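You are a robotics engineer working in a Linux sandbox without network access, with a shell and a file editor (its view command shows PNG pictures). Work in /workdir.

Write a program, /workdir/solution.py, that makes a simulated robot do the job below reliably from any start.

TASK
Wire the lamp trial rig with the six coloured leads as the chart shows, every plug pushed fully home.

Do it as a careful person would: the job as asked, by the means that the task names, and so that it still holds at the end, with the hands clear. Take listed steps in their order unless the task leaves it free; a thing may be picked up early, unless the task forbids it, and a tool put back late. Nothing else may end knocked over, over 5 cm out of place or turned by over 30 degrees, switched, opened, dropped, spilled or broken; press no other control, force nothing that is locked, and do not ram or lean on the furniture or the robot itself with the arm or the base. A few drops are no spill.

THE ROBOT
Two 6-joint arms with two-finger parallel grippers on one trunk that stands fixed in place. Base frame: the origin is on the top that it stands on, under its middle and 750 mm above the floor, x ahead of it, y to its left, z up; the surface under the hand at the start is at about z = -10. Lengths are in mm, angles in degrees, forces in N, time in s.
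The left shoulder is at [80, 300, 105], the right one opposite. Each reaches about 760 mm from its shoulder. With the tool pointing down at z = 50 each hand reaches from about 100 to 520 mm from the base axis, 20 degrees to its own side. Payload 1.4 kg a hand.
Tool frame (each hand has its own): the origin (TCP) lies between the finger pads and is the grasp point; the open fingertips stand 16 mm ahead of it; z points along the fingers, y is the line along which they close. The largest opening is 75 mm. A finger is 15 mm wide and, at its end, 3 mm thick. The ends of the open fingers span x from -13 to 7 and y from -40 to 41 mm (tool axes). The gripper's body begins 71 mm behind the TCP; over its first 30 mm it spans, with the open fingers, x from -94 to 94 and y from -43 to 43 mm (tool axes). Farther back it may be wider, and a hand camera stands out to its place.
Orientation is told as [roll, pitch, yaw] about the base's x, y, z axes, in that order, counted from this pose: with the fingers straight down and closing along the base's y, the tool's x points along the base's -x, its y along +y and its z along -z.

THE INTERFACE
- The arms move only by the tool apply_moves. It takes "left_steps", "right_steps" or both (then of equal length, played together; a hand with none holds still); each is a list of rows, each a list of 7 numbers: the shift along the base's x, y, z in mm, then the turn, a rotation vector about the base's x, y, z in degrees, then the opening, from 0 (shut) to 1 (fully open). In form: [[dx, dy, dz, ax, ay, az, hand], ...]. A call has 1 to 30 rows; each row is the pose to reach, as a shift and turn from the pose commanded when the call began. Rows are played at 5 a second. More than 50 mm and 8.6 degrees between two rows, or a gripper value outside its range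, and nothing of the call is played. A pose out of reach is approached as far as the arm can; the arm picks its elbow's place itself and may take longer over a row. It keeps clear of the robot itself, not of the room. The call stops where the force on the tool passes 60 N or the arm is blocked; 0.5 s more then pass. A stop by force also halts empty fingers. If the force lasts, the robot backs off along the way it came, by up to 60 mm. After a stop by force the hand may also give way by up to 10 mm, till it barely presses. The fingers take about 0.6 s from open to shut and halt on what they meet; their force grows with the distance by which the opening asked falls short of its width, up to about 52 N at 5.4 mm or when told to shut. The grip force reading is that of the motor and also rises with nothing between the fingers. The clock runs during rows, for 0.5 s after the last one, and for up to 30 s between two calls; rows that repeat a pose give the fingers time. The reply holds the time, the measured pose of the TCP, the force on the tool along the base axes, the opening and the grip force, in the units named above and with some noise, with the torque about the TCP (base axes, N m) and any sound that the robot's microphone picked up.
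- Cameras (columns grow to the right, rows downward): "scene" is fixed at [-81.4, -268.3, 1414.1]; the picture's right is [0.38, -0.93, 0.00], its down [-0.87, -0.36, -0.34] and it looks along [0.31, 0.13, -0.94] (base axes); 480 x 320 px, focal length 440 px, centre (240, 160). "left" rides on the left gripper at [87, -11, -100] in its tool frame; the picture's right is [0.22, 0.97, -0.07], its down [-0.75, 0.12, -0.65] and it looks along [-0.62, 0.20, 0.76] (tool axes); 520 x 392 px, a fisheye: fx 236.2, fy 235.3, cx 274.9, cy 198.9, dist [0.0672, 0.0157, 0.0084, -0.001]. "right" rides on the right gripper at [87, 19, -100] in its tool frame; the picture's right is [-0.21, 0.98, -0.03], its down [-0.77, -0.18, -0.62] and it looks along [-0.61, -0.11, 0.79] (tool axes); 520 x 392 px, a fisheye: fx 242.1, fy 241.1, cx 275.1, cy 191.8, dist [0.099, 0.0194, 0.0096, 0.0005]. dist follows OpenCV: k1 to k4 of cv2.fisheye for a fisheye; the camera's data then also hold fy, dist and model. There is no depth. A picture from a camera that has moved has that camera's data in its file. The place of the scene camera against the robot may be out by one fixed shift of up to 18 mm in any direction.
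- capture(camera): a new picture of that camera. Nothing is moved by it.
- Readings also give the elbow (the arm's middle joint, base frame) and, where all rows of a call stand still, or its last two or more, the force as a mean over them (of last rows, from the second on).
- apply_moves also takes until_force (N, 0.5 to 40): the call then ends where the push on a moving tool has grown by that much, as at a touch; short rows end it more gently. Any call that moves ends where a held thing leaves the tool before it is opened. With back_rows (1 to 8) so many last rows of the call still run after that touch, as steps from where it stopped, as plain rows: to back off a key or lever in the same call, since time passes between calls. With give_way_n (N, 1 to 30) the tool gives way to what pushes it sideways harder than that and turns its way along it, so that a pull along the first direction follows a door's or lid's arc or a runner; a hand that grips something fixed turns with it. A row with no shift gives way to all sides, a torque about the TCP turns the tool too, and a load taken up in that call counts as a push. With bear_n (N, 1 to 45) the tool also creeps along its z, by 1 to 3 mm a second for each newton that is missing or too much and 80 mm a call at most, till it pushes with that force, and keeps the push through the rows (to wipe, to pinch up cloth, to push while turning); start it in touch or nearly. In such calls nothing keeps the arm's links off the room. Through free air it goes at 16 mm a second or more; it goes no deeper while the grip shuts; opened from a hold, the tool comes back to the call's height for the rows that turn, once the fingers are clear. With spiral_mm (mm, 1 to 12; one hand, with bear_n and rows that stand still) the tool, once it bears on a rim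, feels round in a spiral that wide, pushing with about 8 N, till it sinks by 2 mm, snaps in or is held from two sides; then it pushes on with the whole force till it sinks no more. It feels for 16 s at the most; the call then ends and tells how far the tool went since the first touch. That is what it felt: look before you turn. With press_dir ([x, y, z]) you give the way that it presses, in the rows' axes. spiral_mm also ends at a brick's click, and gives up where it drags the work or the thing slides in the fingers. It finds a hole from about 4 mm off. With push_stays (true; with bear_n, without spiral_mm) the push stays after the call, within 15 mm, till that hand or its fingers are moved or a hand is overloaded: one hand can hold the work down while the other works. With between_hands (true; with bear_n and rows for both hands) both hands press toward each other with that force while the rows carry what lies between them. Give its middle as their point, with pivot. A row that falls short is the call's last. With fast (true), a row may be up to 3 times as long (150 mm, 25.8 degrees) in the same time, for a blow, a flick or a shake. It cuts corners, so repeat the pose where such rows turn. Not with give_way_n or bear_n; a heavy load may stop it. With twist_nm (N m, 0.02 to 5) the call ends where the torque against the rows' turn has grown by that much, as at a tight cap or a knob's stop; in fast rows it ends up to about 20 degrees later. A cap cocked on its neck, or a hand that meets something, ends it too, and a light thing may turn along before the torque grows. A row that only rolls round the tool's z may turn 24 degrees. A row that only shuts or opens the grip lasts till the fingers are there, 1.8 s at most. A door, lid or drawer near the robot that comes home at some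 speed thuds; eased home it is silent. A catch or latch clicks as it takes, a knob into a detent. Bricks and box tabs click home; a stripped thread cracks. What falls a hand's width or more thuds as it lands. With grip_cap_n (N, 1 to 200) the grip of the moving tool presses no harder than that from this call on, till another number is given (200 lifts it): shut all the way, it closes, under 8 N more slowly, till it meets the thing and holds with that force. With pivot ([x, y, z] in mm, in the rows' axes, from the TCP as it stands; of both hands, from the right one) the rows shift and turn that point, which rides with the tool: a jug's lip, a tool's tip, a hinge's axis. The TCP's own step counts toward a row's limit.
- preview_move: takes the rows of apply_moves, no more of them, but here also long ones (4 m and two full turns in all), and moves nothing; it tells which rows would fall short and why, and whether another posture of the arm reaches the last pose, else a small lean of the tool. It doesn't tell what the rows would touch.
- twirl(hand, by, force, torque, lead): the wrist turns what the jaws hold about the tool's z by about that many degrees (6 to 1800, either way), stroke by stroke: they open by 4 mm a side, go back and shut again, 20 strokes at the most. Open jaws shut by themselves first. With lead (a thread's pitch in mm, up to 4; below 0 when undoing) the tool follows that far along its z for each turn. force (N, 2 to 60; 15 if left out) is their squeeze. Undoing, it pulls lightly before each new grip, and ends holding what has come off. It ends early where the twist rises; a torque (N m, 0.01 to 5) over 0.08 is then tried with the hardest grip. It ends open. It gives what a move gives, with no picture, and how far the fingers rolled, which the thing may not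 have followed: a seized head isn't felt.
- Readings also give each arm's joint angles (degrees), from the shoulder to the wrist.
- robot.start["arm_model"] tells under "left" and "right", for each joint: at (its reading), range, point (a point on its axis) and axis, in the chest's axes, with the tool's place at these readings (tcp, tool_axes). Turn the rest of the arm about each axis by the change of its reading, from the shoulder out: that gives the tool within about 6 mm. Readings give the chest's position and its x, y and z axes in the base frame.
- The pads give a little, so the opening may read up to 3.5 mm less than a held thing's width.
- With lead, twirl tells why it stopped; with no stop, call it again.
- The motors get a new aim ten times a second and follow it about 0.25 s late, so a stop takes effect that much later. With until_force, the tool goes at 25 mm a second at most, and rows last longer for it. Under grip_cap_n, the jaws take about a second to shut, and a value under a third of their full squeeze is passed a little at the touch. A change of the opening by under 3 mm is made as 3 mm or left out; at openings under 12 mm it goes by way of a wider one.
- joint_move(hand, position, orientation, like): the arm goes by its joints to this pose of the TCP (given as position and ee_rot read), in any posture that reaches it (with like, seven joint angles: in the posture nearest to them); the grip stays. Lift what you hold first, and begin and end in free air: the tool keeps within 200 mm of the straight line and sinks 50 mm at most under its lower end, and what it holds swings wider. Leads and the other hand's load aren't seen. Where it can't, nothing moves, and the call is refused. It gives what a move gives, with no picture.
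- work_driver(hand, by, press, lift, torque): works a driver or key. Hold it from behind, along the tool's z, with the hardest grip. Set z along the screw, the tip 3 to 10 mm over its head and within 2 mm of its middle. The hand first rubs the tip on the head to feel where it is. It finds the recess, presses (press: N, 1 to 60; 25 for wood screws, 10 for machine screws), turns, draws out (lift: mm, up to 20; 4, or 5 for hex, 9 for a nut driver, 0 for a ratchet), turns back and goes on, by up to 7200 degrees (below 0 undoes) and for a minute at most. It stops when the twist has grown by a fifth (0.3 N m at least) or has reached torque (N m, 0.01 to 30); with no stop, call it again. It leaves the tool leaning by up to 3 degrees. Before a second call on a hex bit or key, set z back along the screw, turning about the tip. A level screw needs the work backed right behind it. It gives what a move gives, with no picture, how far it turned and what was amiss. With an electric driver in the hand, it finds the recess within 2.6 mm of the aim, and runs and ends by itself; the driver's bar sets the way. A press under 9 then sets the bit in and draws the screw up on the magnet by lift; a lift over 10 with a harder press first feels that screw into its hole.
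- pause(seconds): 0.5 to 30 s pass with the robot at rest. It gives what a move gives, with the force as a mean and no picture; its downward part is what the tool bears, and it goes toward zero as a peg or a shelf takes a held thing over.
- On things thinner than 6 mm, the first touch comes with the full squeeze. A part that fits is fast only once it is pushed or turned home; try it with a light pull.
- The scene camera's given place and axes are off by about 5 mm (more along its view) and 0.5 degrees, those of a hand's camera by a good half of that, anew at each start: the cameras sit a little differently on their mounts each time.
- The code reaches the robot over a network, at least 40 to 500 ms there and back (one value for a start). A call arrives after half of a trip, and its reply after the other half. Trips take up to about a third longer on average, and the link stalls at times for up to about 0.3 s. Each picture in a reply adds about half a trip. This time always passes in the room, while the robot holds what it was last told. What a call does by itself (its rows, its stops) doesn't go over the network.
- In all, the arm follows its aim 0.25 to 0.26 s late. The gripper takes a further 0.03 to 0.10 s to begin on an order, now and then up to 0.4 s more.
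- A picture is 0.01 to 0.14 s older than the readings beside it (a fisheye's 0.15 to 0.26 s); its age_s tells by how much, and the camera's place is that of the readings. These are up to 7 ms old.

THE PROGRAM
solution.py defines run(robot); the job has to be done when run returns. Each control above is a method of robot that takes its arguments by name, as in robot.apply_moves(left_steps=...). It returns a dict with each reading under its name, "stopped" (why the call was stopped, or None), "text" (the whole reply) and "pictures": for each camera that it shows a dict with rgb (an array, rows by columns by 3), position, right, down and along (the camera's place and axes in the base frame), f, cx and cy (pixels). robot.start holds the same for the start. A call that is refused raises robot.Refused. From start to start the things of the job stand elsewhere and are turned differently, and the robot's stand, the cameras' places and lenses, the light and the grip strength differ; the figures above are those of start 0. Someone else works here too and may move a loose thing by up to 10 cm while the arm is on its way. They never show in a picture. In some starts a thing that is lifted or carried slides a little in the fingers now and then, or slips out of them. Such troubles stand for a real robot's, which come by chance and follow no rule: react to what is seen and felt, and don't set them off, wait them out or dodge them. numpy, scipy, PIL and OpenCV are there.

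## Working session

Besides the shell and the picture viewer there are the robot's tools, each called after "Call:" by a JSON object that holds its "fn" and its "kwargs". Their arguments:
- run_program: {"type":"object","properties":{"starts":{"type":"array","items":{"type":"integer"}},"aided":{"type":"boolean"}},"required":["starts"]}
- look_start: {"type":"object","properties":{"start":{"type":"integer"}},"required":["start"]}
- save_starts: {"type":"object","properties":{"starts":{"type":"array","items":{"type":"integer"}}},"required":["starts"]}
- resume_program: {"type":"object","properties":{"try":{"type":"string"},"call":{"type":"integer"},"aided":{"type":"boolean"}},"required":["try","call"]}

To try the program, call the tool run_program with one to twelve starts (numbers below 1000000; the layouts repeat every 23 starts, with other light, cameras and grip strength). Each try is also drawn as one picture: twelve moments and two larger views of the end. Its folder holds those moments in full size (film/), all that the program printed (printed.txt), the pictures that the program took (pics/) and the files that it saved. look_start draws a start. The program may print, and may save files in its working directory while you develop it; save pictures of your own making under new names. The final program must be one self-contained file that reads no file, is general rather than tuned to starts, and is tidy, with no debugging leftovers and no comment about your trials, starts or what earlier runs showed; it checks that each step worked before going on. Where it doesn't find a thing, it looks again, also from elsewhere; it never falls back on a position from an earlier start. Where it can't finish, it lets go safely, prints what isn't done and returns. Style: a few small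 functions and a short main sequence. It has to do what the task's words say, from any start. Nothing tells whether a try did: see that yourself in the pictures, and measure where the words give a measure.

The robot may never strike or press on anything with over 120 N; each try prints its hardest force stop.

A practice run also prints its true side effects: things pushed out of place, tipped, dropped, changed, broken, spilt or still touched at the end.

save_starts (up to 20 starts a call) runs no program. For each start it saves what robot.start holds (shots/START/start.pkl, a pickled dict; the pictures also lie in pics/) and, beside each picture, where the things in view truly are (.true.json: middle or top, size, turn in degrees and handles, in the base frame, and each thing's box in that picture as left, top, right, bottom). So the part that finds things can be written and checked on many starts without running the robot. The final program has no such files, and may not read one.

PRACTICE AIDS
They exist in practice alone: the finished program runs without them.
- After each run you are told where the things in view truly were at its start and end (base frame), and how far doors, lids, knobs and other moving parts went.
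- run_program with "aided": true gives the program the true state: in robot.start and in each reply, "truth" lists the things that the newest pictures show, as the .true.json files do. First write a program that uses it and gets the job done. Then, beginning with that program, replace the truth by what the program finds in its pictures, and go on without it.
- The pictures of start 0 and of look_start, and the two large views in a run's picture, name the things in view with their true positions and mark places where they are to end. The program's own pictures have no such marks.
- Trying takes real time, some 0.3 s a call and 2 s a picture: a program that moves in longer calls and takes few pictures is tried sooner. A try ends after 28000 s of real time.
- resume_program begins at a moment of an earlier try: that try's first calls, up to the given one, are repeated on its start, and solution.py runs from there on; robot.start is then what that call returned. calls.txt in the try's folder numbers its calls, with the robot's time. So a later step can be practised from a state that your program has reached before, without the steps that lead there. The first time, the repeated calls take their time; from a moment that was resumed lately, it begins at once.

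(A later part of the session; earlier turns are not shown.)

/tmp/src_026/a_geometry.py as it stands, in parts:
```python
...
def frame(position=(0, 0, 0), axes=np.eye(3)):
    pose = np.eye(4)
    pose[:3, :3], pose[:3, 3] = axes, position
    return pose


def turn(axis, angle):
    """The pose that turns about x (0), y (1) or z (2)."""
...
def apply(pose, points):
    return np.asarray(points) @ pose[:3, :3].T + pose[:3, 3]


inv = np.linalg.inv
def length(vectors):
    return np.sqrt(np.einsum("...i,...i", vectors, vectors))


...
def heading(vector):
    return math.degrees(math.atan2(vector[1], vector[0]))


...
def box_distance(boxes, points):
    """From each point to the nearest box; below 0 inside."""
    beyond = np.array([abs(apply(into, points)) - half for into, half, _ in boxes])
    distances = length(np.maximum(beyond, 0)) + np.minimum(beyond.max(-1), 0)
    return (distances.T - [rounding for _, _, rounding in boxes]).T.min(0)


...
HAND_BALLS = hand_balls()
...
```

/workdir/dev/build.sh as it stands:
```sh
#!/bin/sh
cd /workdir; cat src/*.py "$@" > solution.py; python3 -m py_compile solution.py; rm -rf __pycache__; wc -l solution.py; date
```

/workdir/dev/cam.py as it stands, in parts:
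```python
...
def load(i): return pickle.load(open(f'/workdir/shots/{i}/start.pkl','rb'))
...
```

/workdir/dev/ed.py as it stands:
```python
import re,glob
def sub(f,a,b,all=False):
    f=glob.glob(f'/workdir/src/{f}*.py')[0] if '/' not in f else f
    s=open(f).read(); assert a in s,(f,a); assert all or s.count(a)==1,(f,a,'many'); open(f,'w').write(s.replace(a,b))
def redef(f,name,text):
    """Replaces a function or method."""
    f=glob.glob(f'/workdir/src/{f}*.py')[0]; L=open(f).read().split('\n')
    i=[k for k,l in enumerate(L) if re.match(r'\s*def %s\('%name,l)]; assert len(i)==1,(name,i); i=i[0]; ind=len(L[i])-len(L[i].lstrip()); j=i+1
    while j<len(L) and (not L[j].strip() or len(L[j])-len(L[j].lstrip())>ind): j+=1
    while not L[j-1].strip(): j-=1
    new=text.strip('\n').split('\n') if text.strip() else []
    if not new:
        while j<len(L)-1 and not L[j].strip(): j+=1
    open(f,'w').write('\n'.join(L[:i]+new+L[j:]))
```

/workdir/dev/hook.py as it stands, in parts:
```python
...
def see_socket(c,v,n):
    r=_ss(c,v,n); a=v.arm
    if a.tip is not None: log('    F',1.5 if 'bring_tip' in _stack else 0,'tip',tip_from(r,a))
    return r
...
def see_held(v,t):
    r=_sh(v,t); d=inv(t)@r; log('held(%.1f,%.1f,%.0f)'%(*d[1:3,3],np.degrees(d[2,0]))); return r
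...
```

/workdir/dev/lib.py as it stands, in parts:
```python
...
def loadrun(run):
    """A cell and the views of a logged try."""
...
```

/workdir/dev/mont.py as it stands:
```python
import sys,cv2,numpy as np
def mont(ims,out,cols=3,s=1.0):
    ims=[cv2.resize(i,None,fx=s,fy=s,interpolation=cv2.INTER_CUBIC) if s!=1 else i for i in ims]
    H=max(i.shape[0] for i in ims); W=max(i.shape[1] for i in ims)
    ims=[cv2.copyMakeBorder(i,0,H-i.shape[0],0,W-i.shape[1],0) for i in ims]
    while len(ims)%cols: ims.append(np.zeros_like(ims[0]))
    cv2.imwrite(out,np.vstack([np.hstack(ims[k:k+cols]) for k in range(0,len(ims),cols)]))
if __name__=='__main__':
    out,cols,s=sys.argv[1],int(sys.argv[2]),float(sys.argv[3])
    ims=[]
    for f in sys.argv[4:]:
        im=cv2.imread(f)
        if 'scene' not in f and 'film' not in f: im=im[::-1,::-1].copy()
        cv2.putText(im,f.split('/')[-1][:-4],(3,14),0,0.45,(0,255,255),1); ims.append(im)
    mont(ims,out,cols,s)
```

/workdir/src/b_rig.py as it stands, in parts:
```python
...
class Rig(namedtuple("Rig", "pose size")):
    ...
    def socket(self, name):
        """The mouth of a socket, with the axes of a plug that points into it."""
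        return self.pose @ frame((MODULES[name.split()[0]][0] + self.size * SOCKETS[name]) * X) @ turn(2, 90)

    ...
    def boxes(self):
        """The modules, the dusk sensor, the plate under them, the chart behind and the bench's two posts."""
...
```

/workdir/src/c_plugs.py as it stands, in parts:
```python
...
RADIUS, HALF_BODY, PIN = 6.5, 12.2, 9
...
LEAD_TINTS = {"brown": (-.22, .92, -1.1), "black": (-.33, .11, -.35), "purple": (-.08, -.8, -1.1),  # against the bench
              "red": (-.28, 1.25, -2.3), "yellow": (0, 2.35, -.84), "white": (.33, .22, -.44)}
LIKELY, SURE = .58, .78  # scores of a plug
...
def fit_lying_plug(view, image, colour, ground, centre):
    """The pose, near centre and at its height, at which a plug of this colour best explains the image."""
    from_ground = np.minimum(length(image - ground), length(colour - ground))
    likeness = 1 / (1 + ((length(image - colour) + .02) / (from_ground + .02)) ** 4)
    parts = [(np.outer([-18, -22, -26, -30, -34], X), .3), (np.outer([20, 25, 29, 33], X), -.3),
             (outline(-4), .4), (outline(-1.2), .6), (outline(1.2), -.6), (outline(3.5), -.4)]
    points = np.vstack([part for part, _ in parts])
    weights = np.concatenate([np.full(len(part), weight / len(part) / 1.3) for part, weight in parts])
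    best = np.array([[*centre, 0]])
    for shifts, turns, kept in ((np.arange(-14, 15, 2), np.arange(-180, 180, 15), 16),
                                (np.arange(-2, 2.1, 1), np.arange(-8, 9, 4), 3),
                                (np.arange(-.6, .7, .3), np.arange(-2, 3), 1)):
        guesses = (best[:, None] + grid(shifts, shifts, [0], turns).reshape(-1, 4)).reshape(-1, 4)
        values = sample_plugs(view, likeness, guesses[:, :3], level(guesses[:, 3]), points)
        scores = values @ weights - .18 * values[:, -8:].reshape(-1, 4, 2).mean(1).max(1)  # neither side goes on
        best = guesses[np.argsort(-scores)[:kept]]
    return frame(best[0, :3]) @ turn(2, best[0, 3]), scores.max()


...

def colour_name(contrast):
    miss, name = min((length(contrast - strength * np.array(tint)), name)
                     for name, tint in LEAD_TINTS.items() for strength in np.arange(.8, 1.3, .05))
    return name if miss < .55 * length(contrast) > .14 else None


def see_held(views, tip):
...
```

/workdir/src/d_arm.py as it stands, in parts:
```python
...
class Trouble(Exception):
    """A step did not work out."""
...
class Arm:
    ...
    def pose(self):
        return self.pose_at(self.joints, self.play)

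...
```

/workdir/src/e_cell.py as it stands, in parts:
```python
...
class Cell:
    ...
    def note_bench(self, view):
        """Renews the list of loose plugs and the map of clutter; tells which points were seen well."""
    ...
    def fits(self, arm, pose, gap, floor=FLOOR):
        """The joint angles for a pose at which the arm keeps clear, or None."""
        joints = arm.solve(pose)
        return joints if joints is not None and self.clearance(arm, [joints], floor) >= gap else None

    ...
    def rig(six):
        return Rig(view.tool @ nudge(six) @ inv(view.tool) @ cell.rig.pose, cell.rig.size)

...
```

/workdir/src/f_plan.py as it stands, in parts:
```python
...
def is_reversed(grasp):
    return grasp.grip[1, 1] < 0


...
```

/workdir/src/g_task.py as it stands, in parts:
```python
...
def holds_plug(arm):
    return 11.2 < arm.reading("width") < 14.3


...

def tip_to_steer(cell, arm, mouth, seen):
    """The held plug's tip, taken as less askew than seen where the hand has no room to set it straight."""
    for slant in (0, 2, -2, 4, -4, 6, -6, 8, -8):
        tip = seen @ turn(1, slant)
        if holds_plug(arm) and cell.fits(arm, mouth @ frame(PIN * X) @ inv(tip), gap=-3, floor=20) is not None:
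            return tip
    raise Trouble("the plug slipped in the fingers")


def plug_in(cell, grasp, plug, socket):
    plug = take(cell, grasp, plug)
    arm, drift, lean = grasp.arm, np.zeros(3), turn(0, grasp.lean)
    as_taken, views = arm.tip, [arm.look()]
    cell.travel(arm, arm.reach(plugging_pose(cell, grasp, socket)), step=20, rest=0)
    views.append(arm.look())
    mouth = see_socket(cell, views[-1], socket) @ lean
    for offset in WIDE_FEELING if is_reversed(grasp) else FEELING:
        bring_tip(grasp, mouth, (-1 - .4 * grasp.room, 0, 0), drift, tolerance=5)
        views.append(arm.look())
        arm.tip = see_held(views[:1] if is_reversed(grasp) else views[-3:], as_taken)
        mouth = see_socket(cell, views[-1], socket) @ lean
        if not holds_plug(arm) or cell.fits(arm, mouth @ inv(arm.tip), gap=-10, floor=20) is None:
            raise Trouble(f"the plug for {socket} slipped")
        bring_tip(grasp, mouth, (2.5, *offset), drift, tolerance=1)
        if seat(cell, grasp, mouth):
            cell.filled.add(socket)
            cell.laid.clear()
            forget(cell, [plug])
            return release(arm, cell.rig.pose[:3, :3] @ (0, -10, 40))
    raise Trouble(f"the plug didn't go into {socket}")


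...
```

```bash
cd /workdir && cat > /tmp/e.py <<'E'
import sys; sys.path.insert(0,'dev')
from ed import *
redef('g','tip_to_steer','''
def tip_to_steer(cell, arm, mouth, seen):
    """The held plug's tip, taken as less slanted than seen where the hand has no room to set it straight."""
    for tip in (seen @ turn(1, slant) for slant in (0, 2, -2, 4, -4, 6, -6, 8, -8)):
        at_home = apply(mouth @ frame(PIN * X) @ inv(tip), HAND_BALLS[:, :3])
        clear = min(box_distance(cell.rig.boxes(), at_home) - HAND_BALLS[:, 3]) > 0
        if holds_plug(arm) and clear and cell.fits(arm, mouth @ inv(tip), gap=-10, floor=20) is not None:
            return tip
    raise Trouble("the plug slipped in the fingers")
''')
sub('g','''        arm.tip = see_held(views[:1] if is_reversed(grasp) else views[-3:], as_taken)
        mouth = see_socket(cell, views[-1], socket) @ lean
        if not holds_plug(arm) or cell.fits(arm, mouth @ inv(arm.tip), gap=-10, floor=20) is None:
            raise Trouble(f"the plug for {socket} slipped")
''','''        seen = see_held(views[:1] if is_reversed(grasp) else views[-3:], as_taken)
        arm.tip = tip_to_steer(cell, arm, cell.rig.socket(socket) @ lean, seen)
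        mouth = see_socket(cell, views[-1], socket) @ lean
''')
E
python3 /tmp/e.py; cat > /tmp/t.py <<'E'
exec(open('/workdir/dev/lib.py').read())
O=pickle.load(open('/tmp/b1.pkl','rb'))
c,V,C=loadrun('027_start56'); c.filled=V[60].filled; c.note_bench(V[60]); print([(p.colour,p.pose[:2,3].round(),round(heading(p.pose[:,0])),round(p.score,2)) for p in c.plugs])
for run in ('025_start46','024_start12'):
    c,V,C=loadrun(run); D={}
    for i in range(24):
        c.plugs=[]; c.note_bench(V[i]); old=[o for o in O if o[0]==run and o[1]==i]
        for o in old: D.setdefault(o[3],[]).append(max([p.score for p in c.plugs if p.colour==o[3] and length(p.pose[:3,3]-o[5])<5]+[0])-o[4])
        for p in c.plugs:
            if p.score>SURE and not any(length(p.pose[:3,3]-o[5])<5 for o in old): print('new',i,p.colour,p.pose[:2,3].round(),round(p.score,2))
    print({k:(round(min(v),2),round(np.mean(v),3)) for k,v in D.items()})
E
python3 /tmp/t.py | sed 's/np.float64//g'; dev/build.sh dev/hook.py
```

```text
[('purple', array([ 221., -135.]), -98, (0.91)), ('red', array([ 218., -171.]), 144, (0.87))]
{'purple': ((-0.0), (-0.0)), 'black': ((-0.09), (-0.036)), 'brown': ((-0.01), (-0.001)), 'yellow': ((-0.0), (-0.0)), 'white': ((-0.0), (-0.001)), 'red': ((-0.0), (-0.001))}
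{'black': ((-0.04), (-0.018)), 'brown': ((-0.0), (-0.0)), 'purple': ((-0.0), (-0.0)), 'red': ((-0.0), (-0.0)), 'yellow': ((-0.0), (-0.0)), 'white': ((-0.83), (-0.173))}
1497 solution.py
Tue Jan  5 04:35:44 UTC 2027
```

```bash
cd /workdir && cat > /tmp/e.py <<'E'
import sys; sys.path.insert(0,'dev')
from ed import *
redef('c','colour_name','''
def colour_name(contrast):
    miss, name = min((length(contrast - strength * np.array(tint)), name) for name, tint in LEAD_TINTS.items()
                     for strength in np.arange(.8 if name == "red" else .65, 1.3, .05))  # a faint red is brown
    return name if miss < .5 * length(contrast) > .13 else None
''')
sub('c','length(colour - ground))\n','max(length(colour - ground), 1.3))\n')
E
python3 /tmp/e.py; python3 /tmp/t.py | sed 's/np.float64//g'; dev/build.sh dev/hook.py
```

```text
[('purple', array([ 221., -135.]), -98, (0.9)), ('red', array([ 218., -171.]), 144, (0.87))]
{'purple': ((-0.0), (-0.0)), 'black': ((0.0), (0.0)), 'brown': ((-0.0), (-0.0)), 'yellow': ((-0.0), (-0.0)), 'white': ((0.0), (0.0)), 'red': ((-0.0), (-0.001))}
{'black': ((0.0), (0.0)), 'brown': ((-0.0), (-0.0)), 'purple': ((-0.0), (-0.0)), 'red': ((-0.0), (-0.0)), 'yellow': ((-0.0), (-0.0)), 'white': ((0.0), (0.0))}
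1497 solution.py
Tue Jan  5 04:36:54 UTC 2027
```

Call:
{"fn": "run_program", "kwargs": {"starts": [77,59,60,62]}}

```text
start 77: the program ran to its end; ended at 1538 s after 867 calls; force stops 0; side effects: none; picture: runs/031_start77/film.png
truly, at the start (base frame, mm): brown rig lead middle [346.0, 8.0, 2.0]; brown lead plug middle [315.0, 121.0, 5.0], turned -115.0 degrees; brown lead plug middle [298.0, -124.0, 5.0], turned -26.0 degrees; black rig lead middle [182.0, 17.0, 2.0]; purple rig lead middle [238.0, 48.0, 2.0]; red rig lead middle [210.0, -511.0, 3.0]; red lead plug middle [306.0, -665.0, 5.0], turned -118.0 degrees; yellow rig lead middle [304.0, -400.0, 2.0]; yellow lead plug middle [316.0, -256.0, 5.0], turned -42.0 degrees; yellow lead plug middle [355.0, -544.0, 5.0], turned -157.0 degrees; white rig lead middle [215.0, -472.0, 3.0]
truly, at the end (base frame, mm): brown rig lead middle [313.0, 131.0, 27.0]; brown lead plug middle [390.0, 180.0, 40.0], turned -90.0 degrees; brown lead plug middle [389.0, 89.0, 40.0], turned 96.0 degrees; black rig lead middle [317.0, -34.0, 28.0]; black lead plug middle [390.0, 51.0, 40.0], turned -82.0 degrees; black lead plug middle [391.0, -112.0, 40.0], turned -95.0 degrees; purple rig lead middle [318.0, -99.0, 31.0]; purple lead plug middle [390.0, -28.0, 40.0], turned -22.0 degrees; purple lead plug middle [391.0, -151.0, 40.0], turned -97.0 degrees; red rig lead middle [327.0, -347.0, 33.0]; red lead plug middle [391.0, -195.0, 40.0], turned 91.0 degrees; red lead plug middle [393.0, -477.0, 40.0], turned 89.0 degrees; yellow rig lead middle [319.0, -316.0, 21.0]; yellow lead plug middle [391.0, -234.0, 40.0], turned -83.0 degrees; yellow lead plug middle [393.0, -385.0, 40.0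], turned -93.0 degrees; white rig lead middle [321.0, -422.0, 28.0]
red lead: the red plug is not where it was seen
All twelve plugs are home.

start 59: the program ran to its end; ended at 1020 s after 685 calls; force stops 0; side effects: none; picture: runs/031_start59/film.png
truly, at the start (base frame, mm): brown rig lead middle [298.0, 15.0, -5.0]; brown lead plug middle [287.0, 157.0, -2.0], turned -158.0 degrees; brown lead plug middle [269.0, -127.0, -2.0], turned -15.0 degrees; black rig lead middle [67.0, -36.0, -6.0]; black lead plug middle [87.0, 116.0, -2.0], turned 152.0 degrees; black lead plug middle [94.0, -185.0, -2.0], turned 18.0 degrees; purple rig lead middle [201.0, 77.0, -6.0]; purple lead plug middle [218.0, 219.0, -2.0], turned -21.0 degrees; purple lead plug middle [173.0, -60.0, -2.0], turned -33.0 degrees; red rig lead middle [184.0, -328.0, -6.0]; red lead plug middle [212.0, -124.0, -2.0], turned -8.0 degrees; red lead plug middle [153.0, -531.0, -2.0], turned 171.0 degrees; yellow rig lead middle [240.0, -435.0, -4.0]; yellow lead plug middle [311.0, -320.0, -2.0], turned 125.0 degrees; yellow lead plug middle [268.0, -563.0, -2.0], turned 7.0 degrees; white rig lead middle [221.0, -417.0, -6.0]
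truly, at the end (base frame, mm): brown rig lead middle [327.0, 123.0, 22.0]; brown lead plug middle [408.0, 166.0, 34.0], turned -91.0 degrees; brown lead plug middle [401.0, 76.0, 33.0], turned 92.0 degrees; black rig lead middle [318.0, -42.0, 24.0]; black lead plug middle [399.0, 36.0, 34.0], turned 78.0 degrees; black lead plug middle [388.0, -122.0, 34.0], turned -77.0 degrees; purple rig lead middle [315.0, -98.0, 21.0]; purple lead plug middle [394.0, -41.0, 34.0], turned -1.0 degrees; purple lead plug middle [385.0, -162.0, 33.0], turned -99.0 degrees; red rig lead middle [291.0, -342.0, 15.0]; red lead plug middle [382.0, -208.0, 33.0], turned -83.0 degrees; red lead plug middle [362.0, -489.0, 33.0], turned -98.0 degrees; yellow rig lead middle [301.0, -328.0, 17.0]; yellow lead plug middle [379.0, -248.0, 34.0], turned 84.0 degrees; yellow lead plug middle [369.0, -397.0, 33.0], turned -102.0 degrees; white rig lead middle [292.0, -428.0, 18.0]
All twelve plugs are home.

start 60: the program ran to its end; ended at 894 s after 657 calls; force stops 0; side effects: none; picture: runs/031_start60/film.png
truly, at the start (base frame, mm): brown rig lead middle [354.0, 180.0, -7.0]; brown lead plug middle [276.0, 259.0, -3.0], turned -92.0 degrees; brown lead plug middle [342.0, 48.0, -3.0], turned -31.0 degrees; black rig lead middle [250.0, 67.0, -7.0]; black lead plug middle [162.0, 196.0, -3.0], turned 39.0 degrees; black lead plug middle [338.0, -62.0, -3.0], turned -159.0 degrees; purple rig lead middle [274.0, 134.0, -7.0]; purple lead plug middle [228.0, 273.0, -3.0], turned -170.0 degrees; purple lead plug middle [329.0, -1.0, -3.0], turned 25.0 degrees; red rig lead middle [188.0, -330.0, -6.0]; red lead plug middle [256.0, -146.0, -3.0], turned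 -123.0 degrees; red lead plug middle [199.0, -526.0, -3.0], turned 169.0 degrees; yellow rig lead middle [372.0, -305.0, -7.0]; yellow lead plug middle [316.0, -176.0, -3.0], turned -139.0 degrees; yellow lead plug middle [328.0, -443.0, -3.0], turned -40.0 degrees; white rig lead middle [218.0, -210.0, -7.0]
truly, at the end (base frame, mm): brown rig lead middle [328.0, 184.0, 19.0]; brown lead plug middle [402.0, 240.0, 33.0], turned 88.0 degrees; brown lead plug middle [403.0, 150.0, 33.0], turned -110.0 degrees; black rig lead middle [328.0, 25.0, 24.0]; black lead plug middle [403.0, 110.0, 33.0], turned -88.0 degrees; black lead plug middle [406.0, -48.0, 33.0], turned 130.0 degrees; purple rig lead middle [329.0, -33.0, 21.0]; purple lead plug middle [404.0, 32.0, 33.0], turned 59.0 degrees; purple lead plug middle [405.0, -88.0, 33.0], turned -91.0 degrees; red rig lead middle [333.0, -279.0, 10.0]; red lead plug middle [407.0, -135.0, 33.0], turned 81.0 degrees; red lead plug middle [411.0, -417.0, 33.0], turned -105.0 degrees; yellow rig lead middle [332.0, -255.0, 18.0]; yellow lead plug middle [407.0, -175.0, 33.0], turned -87.0 degrees; yellow lead plug middle [410.0, -325.0, 33.0], turned -91.0 degrees; white rig lead middle [334.0, -363.0, 19.0]
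All twelve plugs are home.

start 62: the program ran to its end; ended at 750 s after 484 calls; force stops 0; side effects: none; picture: runs/031_start62/film.png
truly, at the start (base frame, mm): brown rig lead middle [329.0, 194.0, 1.0]; brown lead plug middle [269.0, 323.0, 5.0], turned -160.0 degrees; brown lead plug middle [345.0, 53.0, 5.0], turned -3.0 degrees; black rig lead middle [249.0, 111.0, 3.0]; black lead plug middle [163.0, 241.0, 5.0], turned 35.0 degrees; black lead plug middle [330.0, -22.0, 5.0], turned -149.0 degrees; purple rig lead middle [221.0, 145.0, 3.0]; purple lead plug middle [216.0, 276.0, 5.0], turned 23.0 degrees; purple lead plug middle [180.0, 12.0, 5.0], turned 174.0 degrees; red rig lead middle [173.0, -229.0, 1.0]; red lead plug middle [259.0, -412.0, 5.0], turned -149.0 degrees; yellow rig lead middle [285.0, -248.0, 3.0]; yellow lead plug middle [329.0, -109.0, 5.0], turned -31.0 degrees; yellow lead plug middle [342.0, -364.0, 5.0], turned -114.0 degrees; white rig lead middle [296.0, -311.0, 1.0]; white lead plug middle [267.0, -108.0, 5.0], turned 176.0 degrees
truly, at the end (base frame, mm): brown rig lead middle [303.0, 265.0, 29.0]; brown lead plug middle [377.0, 320.0, 40.0], turned -78.0 degrees; brown lead plug middle [383.0, 230.0, 40.0], turned 104.0 degrees; black rig lead middle [317.0, 101.0, 28.0]; black lead plug middle [386.0, 191.0, 40.0], turned -84.0 degrees; black lead plug middle [398.0, 31.0, 40.0], turned -95.0 degrees; purple rig lead middle [323.0, 40.0, 30.0]; purple lead plug middle [392.0, 113.0, 40.0], turned -84.0 degrees; purple lead plug middle [401.0, -9.0, 40.0], turned -87.0 degrees; red rig lead middle [336.0, -202.0, 22.0]; red lead plug middle [404.0, -54.0, 40.0], turned -79.0 degrees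; red lead plug middle [425.0, -335.0, 40.0], turned -89.0 degrees; yellow rig lead middle [337.0, -179.0, 27.0]; yellow lead plug middle [407.0, -93.0, 40.0], turned -84.0 degrees; yellow lead plug middle [419.0, -243.0, 40.0], turned -86.0 degrees; white rig lead middle [346.0, -285.0, 25.0]
All twelve plugs are home.
```

```bash
cd /workdir; for s in 77 59 60 62; do echo "=== $s"; python3 dev/sm.py 031_start$s | cut -c1-330 | grep -v "w1[0-9.]*t*p* IN$"; done
```

```text
=== 77

185 v40 bro. move(289,288|95) 0.96 l(t0) (338,271|36) h42:.99 w11.7 lay
331 v62 pur (237,181|98) 1.00 r(t36) DUSK OUT h63:.95 w12.0tttppp|ttttppp|tttppp|tttppp IN
383 v69 pur. move(189,-186|-107) 0.99 l(t20) (282,-161|-17) h71:.00 w11.7 lay
467 v80 whi.x22 (246,-617|-100) 0.89 r(t36) AMBER IN h98:.76 w11.7ttppp|ttppp|tttppp IN
581 v103 red (319,-667|-42) 0.98 r(t36) COOL IN !red plug is not where it was seen
626 v111 red.x9^.. drag(216,-326|150) r(t20)F (209,-494|150) lay
683 v119 red.x4~~~ move(102,-461|158) 0.95 r(t-0)F (262,-502|13) h122:.93 w11.7 lay
725 v122 red.x6 drag(156,-486|0) r(t0) (191,-548|0) lay
765 v126 red. move(145,-490|114) 0.91 r(t-0)F (264,-509|14) h128:.94 w11.7 lay
791 v128 red..~~~ move(132,-452|101) 0.86 r(t20)F (168,-578|2) h131:.98 w12.0 lay
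826 v131 red. (197,-534|33) 0.99 r(t36) DRIVER 1 h133:.88 w11.7tttppp IN check_sockets end [] real 1681
=== 59

253 v53 bro. move(276,273|84) 0.98 l(t0) (329,238|31) h55:.99 w12.2 lay
397 v73 pur... move(127,-113|172) 0.98 r(t-0)F (255,-222|-35) h77:.94 w12.2 lay
471 v82 bla.x21~ move(93,116|71) 0.95 l(t-0)F (154,153|76) h102:.91 w12.2 lay
637 v108 bla. (136,-99|-147) 0.88 l(t36) DRIVER IN h110:.89 w11.8tttpppp IN check_sockets end [] real 1167
=== 60

82 v23 yel move(316,-175|133) 0.98 l(t-35)F (232,-83|115) h24:.92 w12.6 lay
115 v24 yel.. (225,-79|115) 0.91 r(t36) DRIVER 2 h27:.96 w12.4t held(0.2,-1.2,-8)ttppp IN
175 v35 bro move(274,258|179) 0.97 l(t-0)F (326,334|63) h36:.93 w12.6 lay
287 v51 red.. (201,-443|-124) 0.98 r(t36) COOL IN h54:.95 w12.8ttpppp|ttpppp|ttttppp IN
408 v72 pur. (353,-46|-7) 0.97 r(t36) DRIVER DIM h74:.95 w12.4t held(0.0,-1.8,-4)tppp IN
439 v77 bla.. drag(270,10|135) l(t-0)F (227,84|135) lay
601 v101 bla... (178,132|122) 0.89 r(t36) SURGE OUT h104:.90 w12.4ttttppp IN check_sockets end [] real 1081
=== 62

235 v50 bla (329,-20|-57) 0.83 l(t36) DRIVER IN h51:.89 w12.1ttppp|tttttpp IN
271 v55 bla.. move(171,219|122) 0.84 l(t35)F (295,179|43) h58:.85 w12.1 lay
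304 v58 bla. (290,184|48) 0.81 l(t36) SURGE OUT h60:.90 w12.1tttttppp|ttpp IN
440 v79 red. (266,-400|-91) 1.00 r(t36) COOL IN h81:.97 w12.1tttpp IN check_sockets end [] real 947
```

Call:
{"fn": "run_program", "kwargs": {"starts": [112,63,64,65,67]}}

```text
start 112: the program ran to its end; ended at 1842 s after 1115 calls; force stops 2, the hardest at 70 N; side effects: none; picture: runs/032_start112/film.png
truly, at the start (base frame, mm): brown rig lead middle [229.0, -95.0, -2.0]; brown lead plug middle [323.0, -158.0, 2.0], turned 110.0 degrees; black rig lead middle [138.0, -236.0, -2.0]; black lead plug middle [173.0, -388.0, 2.0], turned -176.0 degrees; purple rig lead middle [195.0, -65.0, 0.0]; purple lead plug middle [219.0, -200.0, 2.0], turned -25.0 degrees; red rig lead middle [380.0, -359.0, -2.0]; red lead plug middle [211.0, -263.0, 2.0], turned 61.0 degrees; red lead plug middle [470.0, -526.0, 2.0], turned -178.0 degrees; yellow rig lead middle [562.0, -355.0, -2.0]; yellow lead plug middle [449.0, -255.0, 2.0], turned -126.0 degrees; yellow lead plug middle [626.0, -493.0, 2.0], turned 13.0 degrees; white rig lead middle [514.0, -427.0, -2.0]; white lead plug middle [397.0, -276.0, 2.0], turned -128.0 degrees; white lead plug middle [518.0, -617.0, 2.0], turned -23.0 degrees
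truly, at the end (base frame, mm): brown rig lead middle [175.0, 37.0, 26.0]; brown lead plug middle [176.0, 132.0, 37.0], turned -7.0 degrees; brown lead plug middle [239.0, 67.0, 37.0], turned 166.0 degrees; black rig lead middle [272.0, -73.0, 23.0]; black lead plug middle [267.0, 39.0, 38.0], turned 76.0 degrees; black lead plug middle [377.0, -74.0, 38.0], turned -45.0 degrees; purple rig lead middle [313.0, -116.0, 28.0]; purple lead plug middle [321.0, -17.0, 38.0], turned -34.0 degrees; purple lead plug middle [405.0, -103.0, 38.0], turned -48.0 degrees; red rig lead middle [481.0, -296.0, 24.0]; red lead plug middle [438.0, -136.0, 38.0], turned -42.0 degrees; red lead plug middle [635.0, -338.0, 38.0], turned 135.0 degrees; yellow rig lead middle [468.0, -275.0, 21.0]; yellow lead plug middle [466.0, -165.0, 38.0], turned -45.0 degrees; yellow lead plug middle [571.0, -272.0, 37.0], turned -48.0 degrees; white rig lead middle [542.0, -353.0, 24.0]
black lead: the left arm stopped: out of reach
brown lead: the brown plug is not where it was seen
brown lead: no brown plug can be found and reached
brown lead: no brown plug can be found and reached
brown lead: no brown plug can be found and reached
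All twelve plugs are home.

start 63: the program ran to its end; ended at 875 s after 595 calls; force stops 0; side effects: none; picture: runs/032_start63/film.png
truly, at the start (base frame, mm): brown rig lead middle [373.0, 207.0, -6.0]; brown lead plug middle [408.0, 349.0, -3.0], turned 172.0 degrees; brown lead plug middle [344.0, 65.0, -3.0], turned -10.0 degrees; black rig lead middle [203.0, 191.0, -7.0]; black lead plug middle [214.0, 329.0, -3.0], turned -163.0 degrees; black lead plug middle [100.0, 85.0, -3.0], turned -60.0 degrees; purple rig lead middle [195.0, 210.0, -4.0]; purple lead plug middle [288.0, 301.0, -2.0], turned 136.0 degrees; purple lead plug middle [191.0, 80.0, -2.0], turned 10.0 degrees; red rig lead middle [208.0, -323.0, -7.0]; red lead plug middle [224.0, -129.0, -3.0], turned 7.0 degrees; red lead plug middle [284.0, -475.0, -3.0], turned -108.0 degrees; yellow rig lead middle [387.0, -206.0, -6.0]; yellow lead plug middle [384.0, -57.0, -3.0], turned -3.0 degrees; yellow lead plug middle [378.0, -360.0, -3.0], turned 170.0 degrees; white rig lead middle [206.0, -213.0, -7.0]
truly, at the end (base frame, mm): brown rig lead middle [371.0, 302.0, 19.0]; brown lead plug middle [452.0, 343.0, 33.0], turned 80.0 degrees; brown lead plug middle [445.0, 254.0, 33.0], turned -105.0 degrees; black rig lead middle [359.0, 135.0, 23.0]; black lead plug middle [441.0, 214.0, 33.0], turned -90.0 degrees; black lead plug middle [429.0, 56.0, 33.0], turned 86.0 degrees; purple rig lead middle [357.0, 73.0, 22.0]; purple lead plug middle [435.0, 136.0, 33.0], turned -90.0 degrees; purple lead plug middle [426.0, 16.0, 33.0], turned -97.0 degrees; red rig lead middle [335.0, -164.0, 11.0]; red lead plug middle [423.0, -31.0, 33.0], turned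 -91.0 degrees; red lead plug middle [401.0, -312.0, 33.0], turned -95.0 degrees; yellow rig lead middle [341.0, -150.0, 23.0]; yellow lead plug middle [420.0, -71.0, 33.0], turned -89.0 degrees; yellow lead plug middle [408.0, -220.0, 33.0], turned -97.0 degrees; white rig lead middle [338.0, -241.0, 21.0]
All twelve plugs are home.

start 64: the program ran to its end; ended at 965 s after 805 calls; force stops 0; side effects: none; picture: runs/032_start64/film.png
truly, at the start (base frame, mm): brown rig lead middle [299.0, 244.0, -5.0]; brown lead plug middle [306.0, 387.0, -2.0], turned 164.0 degrees; brown lead plug middle [321.0, 105.0, -2.0], turned 19.0 degrees; black rig lead middle [263.0, 319.0, -5.0]; black lead plug middle [168.0, 434.0, -2.0], turned 54.0 degrees; black lead plug middle [341.0, 185.0, -1.0], turned -130.0 degrees; purple rig lead middle [159.0, 218.0, -6.0]; purple lead plug middle [269.0, 157.0, -2.0], turned 94.0 degrees; red rig lead middle [204.0, -224.0, -5.0]; red lead plug middle [216.0, -26.0, -2.0], turned 9.0 degrees; red lead plug middle [245.0, -402.0, -2.0], turned -130.0 degrees; yellow rig lead middle [412.0, -200.0, -6.0]; yellow lead plug middle [370.0, -54.0, -2.0], turned -163.0 degrees; yellow lead plug middle [424.0, -356.0, -2.0], turned 16.0 degrees; white rig lead middle [194.0, -166.0, -6.0]; white lead plug middle [128.0, 16.0, -2.0], turned 26.0 degrees
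truly, at the end (base frame, mm): brown rig lead middle [297.0, 337.0, 24.0]; brown lead plug middle [359.0, 409.0, 34.0], turned 93.0 degrees; brown lead plug middle [368.0, 320.0, 34.0], turned 107.0 degrees; black rig lead middle [315.0, 214.0, 21.0]; black lead plug middle [372.0, 280.0, 34.0], turned -85.0 degrees; black lead plug middle [390.0, 124.0, 34.0], turned 95.0 degrees; purple rig lead middle [317.0, 130.0, 19.0]; purple lead plug middle [381.0, 203.0, 34.0], turned -82.0 degrees; purple lead plug middle [394.0, 83.0, 34.0], turned -89.0 degrees; red rig lead middle [337.0, -114.0, 15.0]; red lead plug middle [400.0, 37.0, 34.0], turned -82.0 degrees; yellow rig lead middle [337.0, -90.0, 19.0]; yellow lead plug middle [404.0, -4.0, 34.0], turned 87.0 degrees; yellow lead plug middle [421.0, -152.0, 34.0], turned -88.0 degrees; white rig lead middle [350.0, -201.0, 22.0]; white lead plug middle [409.0, -44.0, 34.0], turned -81.0 degrees
black lead: the black plug is not where it was seen
black lead: the black plug is not where it was seen
black lead: the black plug is not where it was seen
black lead: the black plug is not where it was seen
All twelve plugs are home.

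start 65: the program ran to its end; ended at 1199 s after 865 calls; force stops 0; side effects: none; picture: runs/032_start65/film.png
truly, at the start (base frame, mm): brown rig lead middle [298.0, 15.0, 2.0]; brown lead plug middle [297.0, 159.0, 5.0], turned 170.0 degrees; brown lead plug middle [345.0, -119.0, 5.0], turned 35.0 degrees; black rig lead middle [113.0, 6.0, 2.0]; black lead plug middle [90.0, 160.0, 5.0], turned 16.0 degrees; black lead plug middle [138.0, -147.0, 5.0], turned 170.0 degrees; purple rig lead middle [209.0, 32.0, 2.0]; purple lead plug middle [215.0, 174.0, 5.0], turned 165.0 degrees; purple lead plug middle [227.0, -103.0, 5.0], turned -14.0 degrees; red rig lead middle [246.0, -495.0, 3.0]; red lead plug middle [276.0, -297.0, 5.0], turned 0.0 degrees; red lead plug middle [301.0, -665.0, 5.0], turned -111.0 degrees; yellow rig lead middle [289.0, -430.0, 2.0]; yellow lead plug middle [313.0, -281.0, 5.0], turned -21.0 degrees; yellow lead plug middle [336.0, -565.0, 5.0], turned -132.0 degrees; white rig lead middle [238.0, -398.0, 2.0]
truly, at the end (base frame, mm): brown rig lead middle [310.0, 129.0, 29.0]; brown lead plug middle [384.0, 184.0, 40.0], turned -80.0 degrees; brown lead plug middle [390.0, 93.0, 40.0], turned 106.0 degrees; black rig lead middle [324.0, -34.0, 29.0]; black lead plug middle [393.0, 54.0, 40.0], turned -44.0 degrees; black lead plug middle [405.0, -106.0, 41.0], turned -84.0 degrees; purple rig lead middle [331.0, -97.0, 27.0]; purple lead plug middle [399.0, -24.0, 40.0], turned 93.0 degrees; purple lead plug middle [408.0, -145.0, 40.0], turned -87.0 degrees; red rig lead middle [346.0, -342.0, 22.0]; red lead plug middle [411.0, -190.0, 40.0], turned -86.0 degrees; red lead plug middle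 [434.0, -471.0, 40.0], turned -87.0 degrees; yellow rig lead middle [346.0, -315.0, 25.0]; yellow lead plug middle [427.0, -380.0, 40.0], turned -90.0 degrees; white rig lead middle [356.0, -418.0, 26.0]; white lead plug middle [417.0, -269.0, 40.0], turned 90.0 degrees
black lead: the black plug is not where it was seen
black lead: the black plug is not where it was seen
black lead: the black plug is not where it was seen
black lead: the black plug is not where it was seen
All twelve plugs are home.

start 67: the program ran to its end; ended at 1273 s after 743 calls; force stops 0; side effects: none; picture: runs/032_start67/film.png
truly, at the start (base frame, mm): brown rig lead middle [352.0, -36.0, 1.0]; brown lead plug middle [353.0, 106.0, 0.0], turned -167.0 degrees; brown lead plug middle [365.0, -178.0, 0.0], turned -9.0 degrees; black rig lead middle [79.0, -41.0, -4.0]; black lead plug middle [141.0, 91.0, 0.0], turned -47.0 degrees; black lead plug middle [119.0, -174.0, 0.0], turned -135.0 degrees; purple rig lead middle [284.0, 79.0, -4.0]; purple lead plug middle [265.0, 216.0, 0.0], turned 156.0 degrees; purple lead plug middle [360.0, -43.0, 0.0], turned 39.0 degrees; red rig lead middle [155.0, -449.0, -3.0]; red lead plug middle [190.0, -253.0, 0.0], turned -28.0 degrees; red lead plug middle [204.0, -641.0, 0.0], turned -164.0 degrees; yellow rig lead middle [292.0, -456.0, -4.0]; yellow lead plug middle [293.0, -302.0, 0.0], turned -3.0 degrees; yellow lead plug middle [267.0, -609.0, 0.0], turned 159.0 degrees; white rig lead middle [212.0, -327.0, -3.0]
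truly, at the end (base frame, mm): brown rig lead middle [333.0, 114.0, 24.0]; brown lead plug middle [411.0, 154.0, 36.0], turned 88.0 degrees; brown lead plug middle [408.0, 65.0, 36.0], turned 87.0 degrees; black rig lead middle [327.0, -56.0, 30.0]; black lead plug middle [407.0, 24.0, 36.0], turned 83.0 degrees; black lead plug middle [401.0, -132.0, 36.0], turned -91.0 degrees; purple rig lead middle [328.0, -124.0, 27.0]; purple lead plug middle [404.0, -54.0, 36.0], turned 87.0 degrees; purple lead plug middle [400.0, -173.0, 36.0], turned -94.0 degrees; red rig lead middle [323.0, -367.0, 22.0]; red lead plug middle [398.0, -221.0, 36.0], turned -90.0 degrees; red lead plug middle [389.0, -502.0, 36.0], turned -93.0 degrees; yellow rig lead middle [324.0, -348.0, 19.0]; yellow lead plug middle [397.0, -262.0, 36.0], turned -82.0 degrees; yellow lead plug middle [392.0, -410.0, 36.0], turned -93.0 degrees; white rig lead middle [338.0, -434.0, 18.0]
white lead: the white plug is not where it was seen
All twelve plugs are home.
```

```bash
cd /workdir && ls && ls src dev && wc -l src/* && ls -d */ | head -50
```

```text
dev
pics
runs
shots
solution.py
src
start0
v
dev:
build.sh
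cal0.pkl
cal23.pkl
cam.py
crop.py
e10.py
e11.py
e12.py
e2.py
e3.py
e4.py
e5.py
e6.py
e7.py
e8.py
e9.py
ed.py
fake.py
fitkin.py
front.png
hook.py
kin.py
lib.py
mont.py
pnp_truth.py
rigmeasure.py
rigs.pkl
sfm.py
sm.py
t.py
t_blk.py
t_br.py
t_cal.py
t_cal2.py
t_cal3.py
t_calls.py
t_chart.py
t_chart2.py
t_col.py
t_col2.py
t_det.py
t_dim.py
t_f.py
t_gap.py
t_held.py
t_in.py
t_lay.py
t_lead.py
t_o.py
t_ov.py
t_p.py
t_plan.py
t_plan2.py
t_push.py
t_push2.py
t_push3.py
t_reach.py
t_sc.py
t_sc2.py
t_self.py
t_spot.py
t_why.py

src:
a_geometry.py
b_rig.py
c_plugs.py
d_arm.py
e_cell.py
f_plan.py
g_task.py
  181 src/a_geometry.py
  156 src/b_rig.py
  173 src/c_plugs.py
  229 src/d_arm.py
  211 src/e_cell.py
  172 src/f_plan.py
  282 src/g_task.py
 1404 total
dev/
pics/
runs/
shots/
src/
start0/
v/
```

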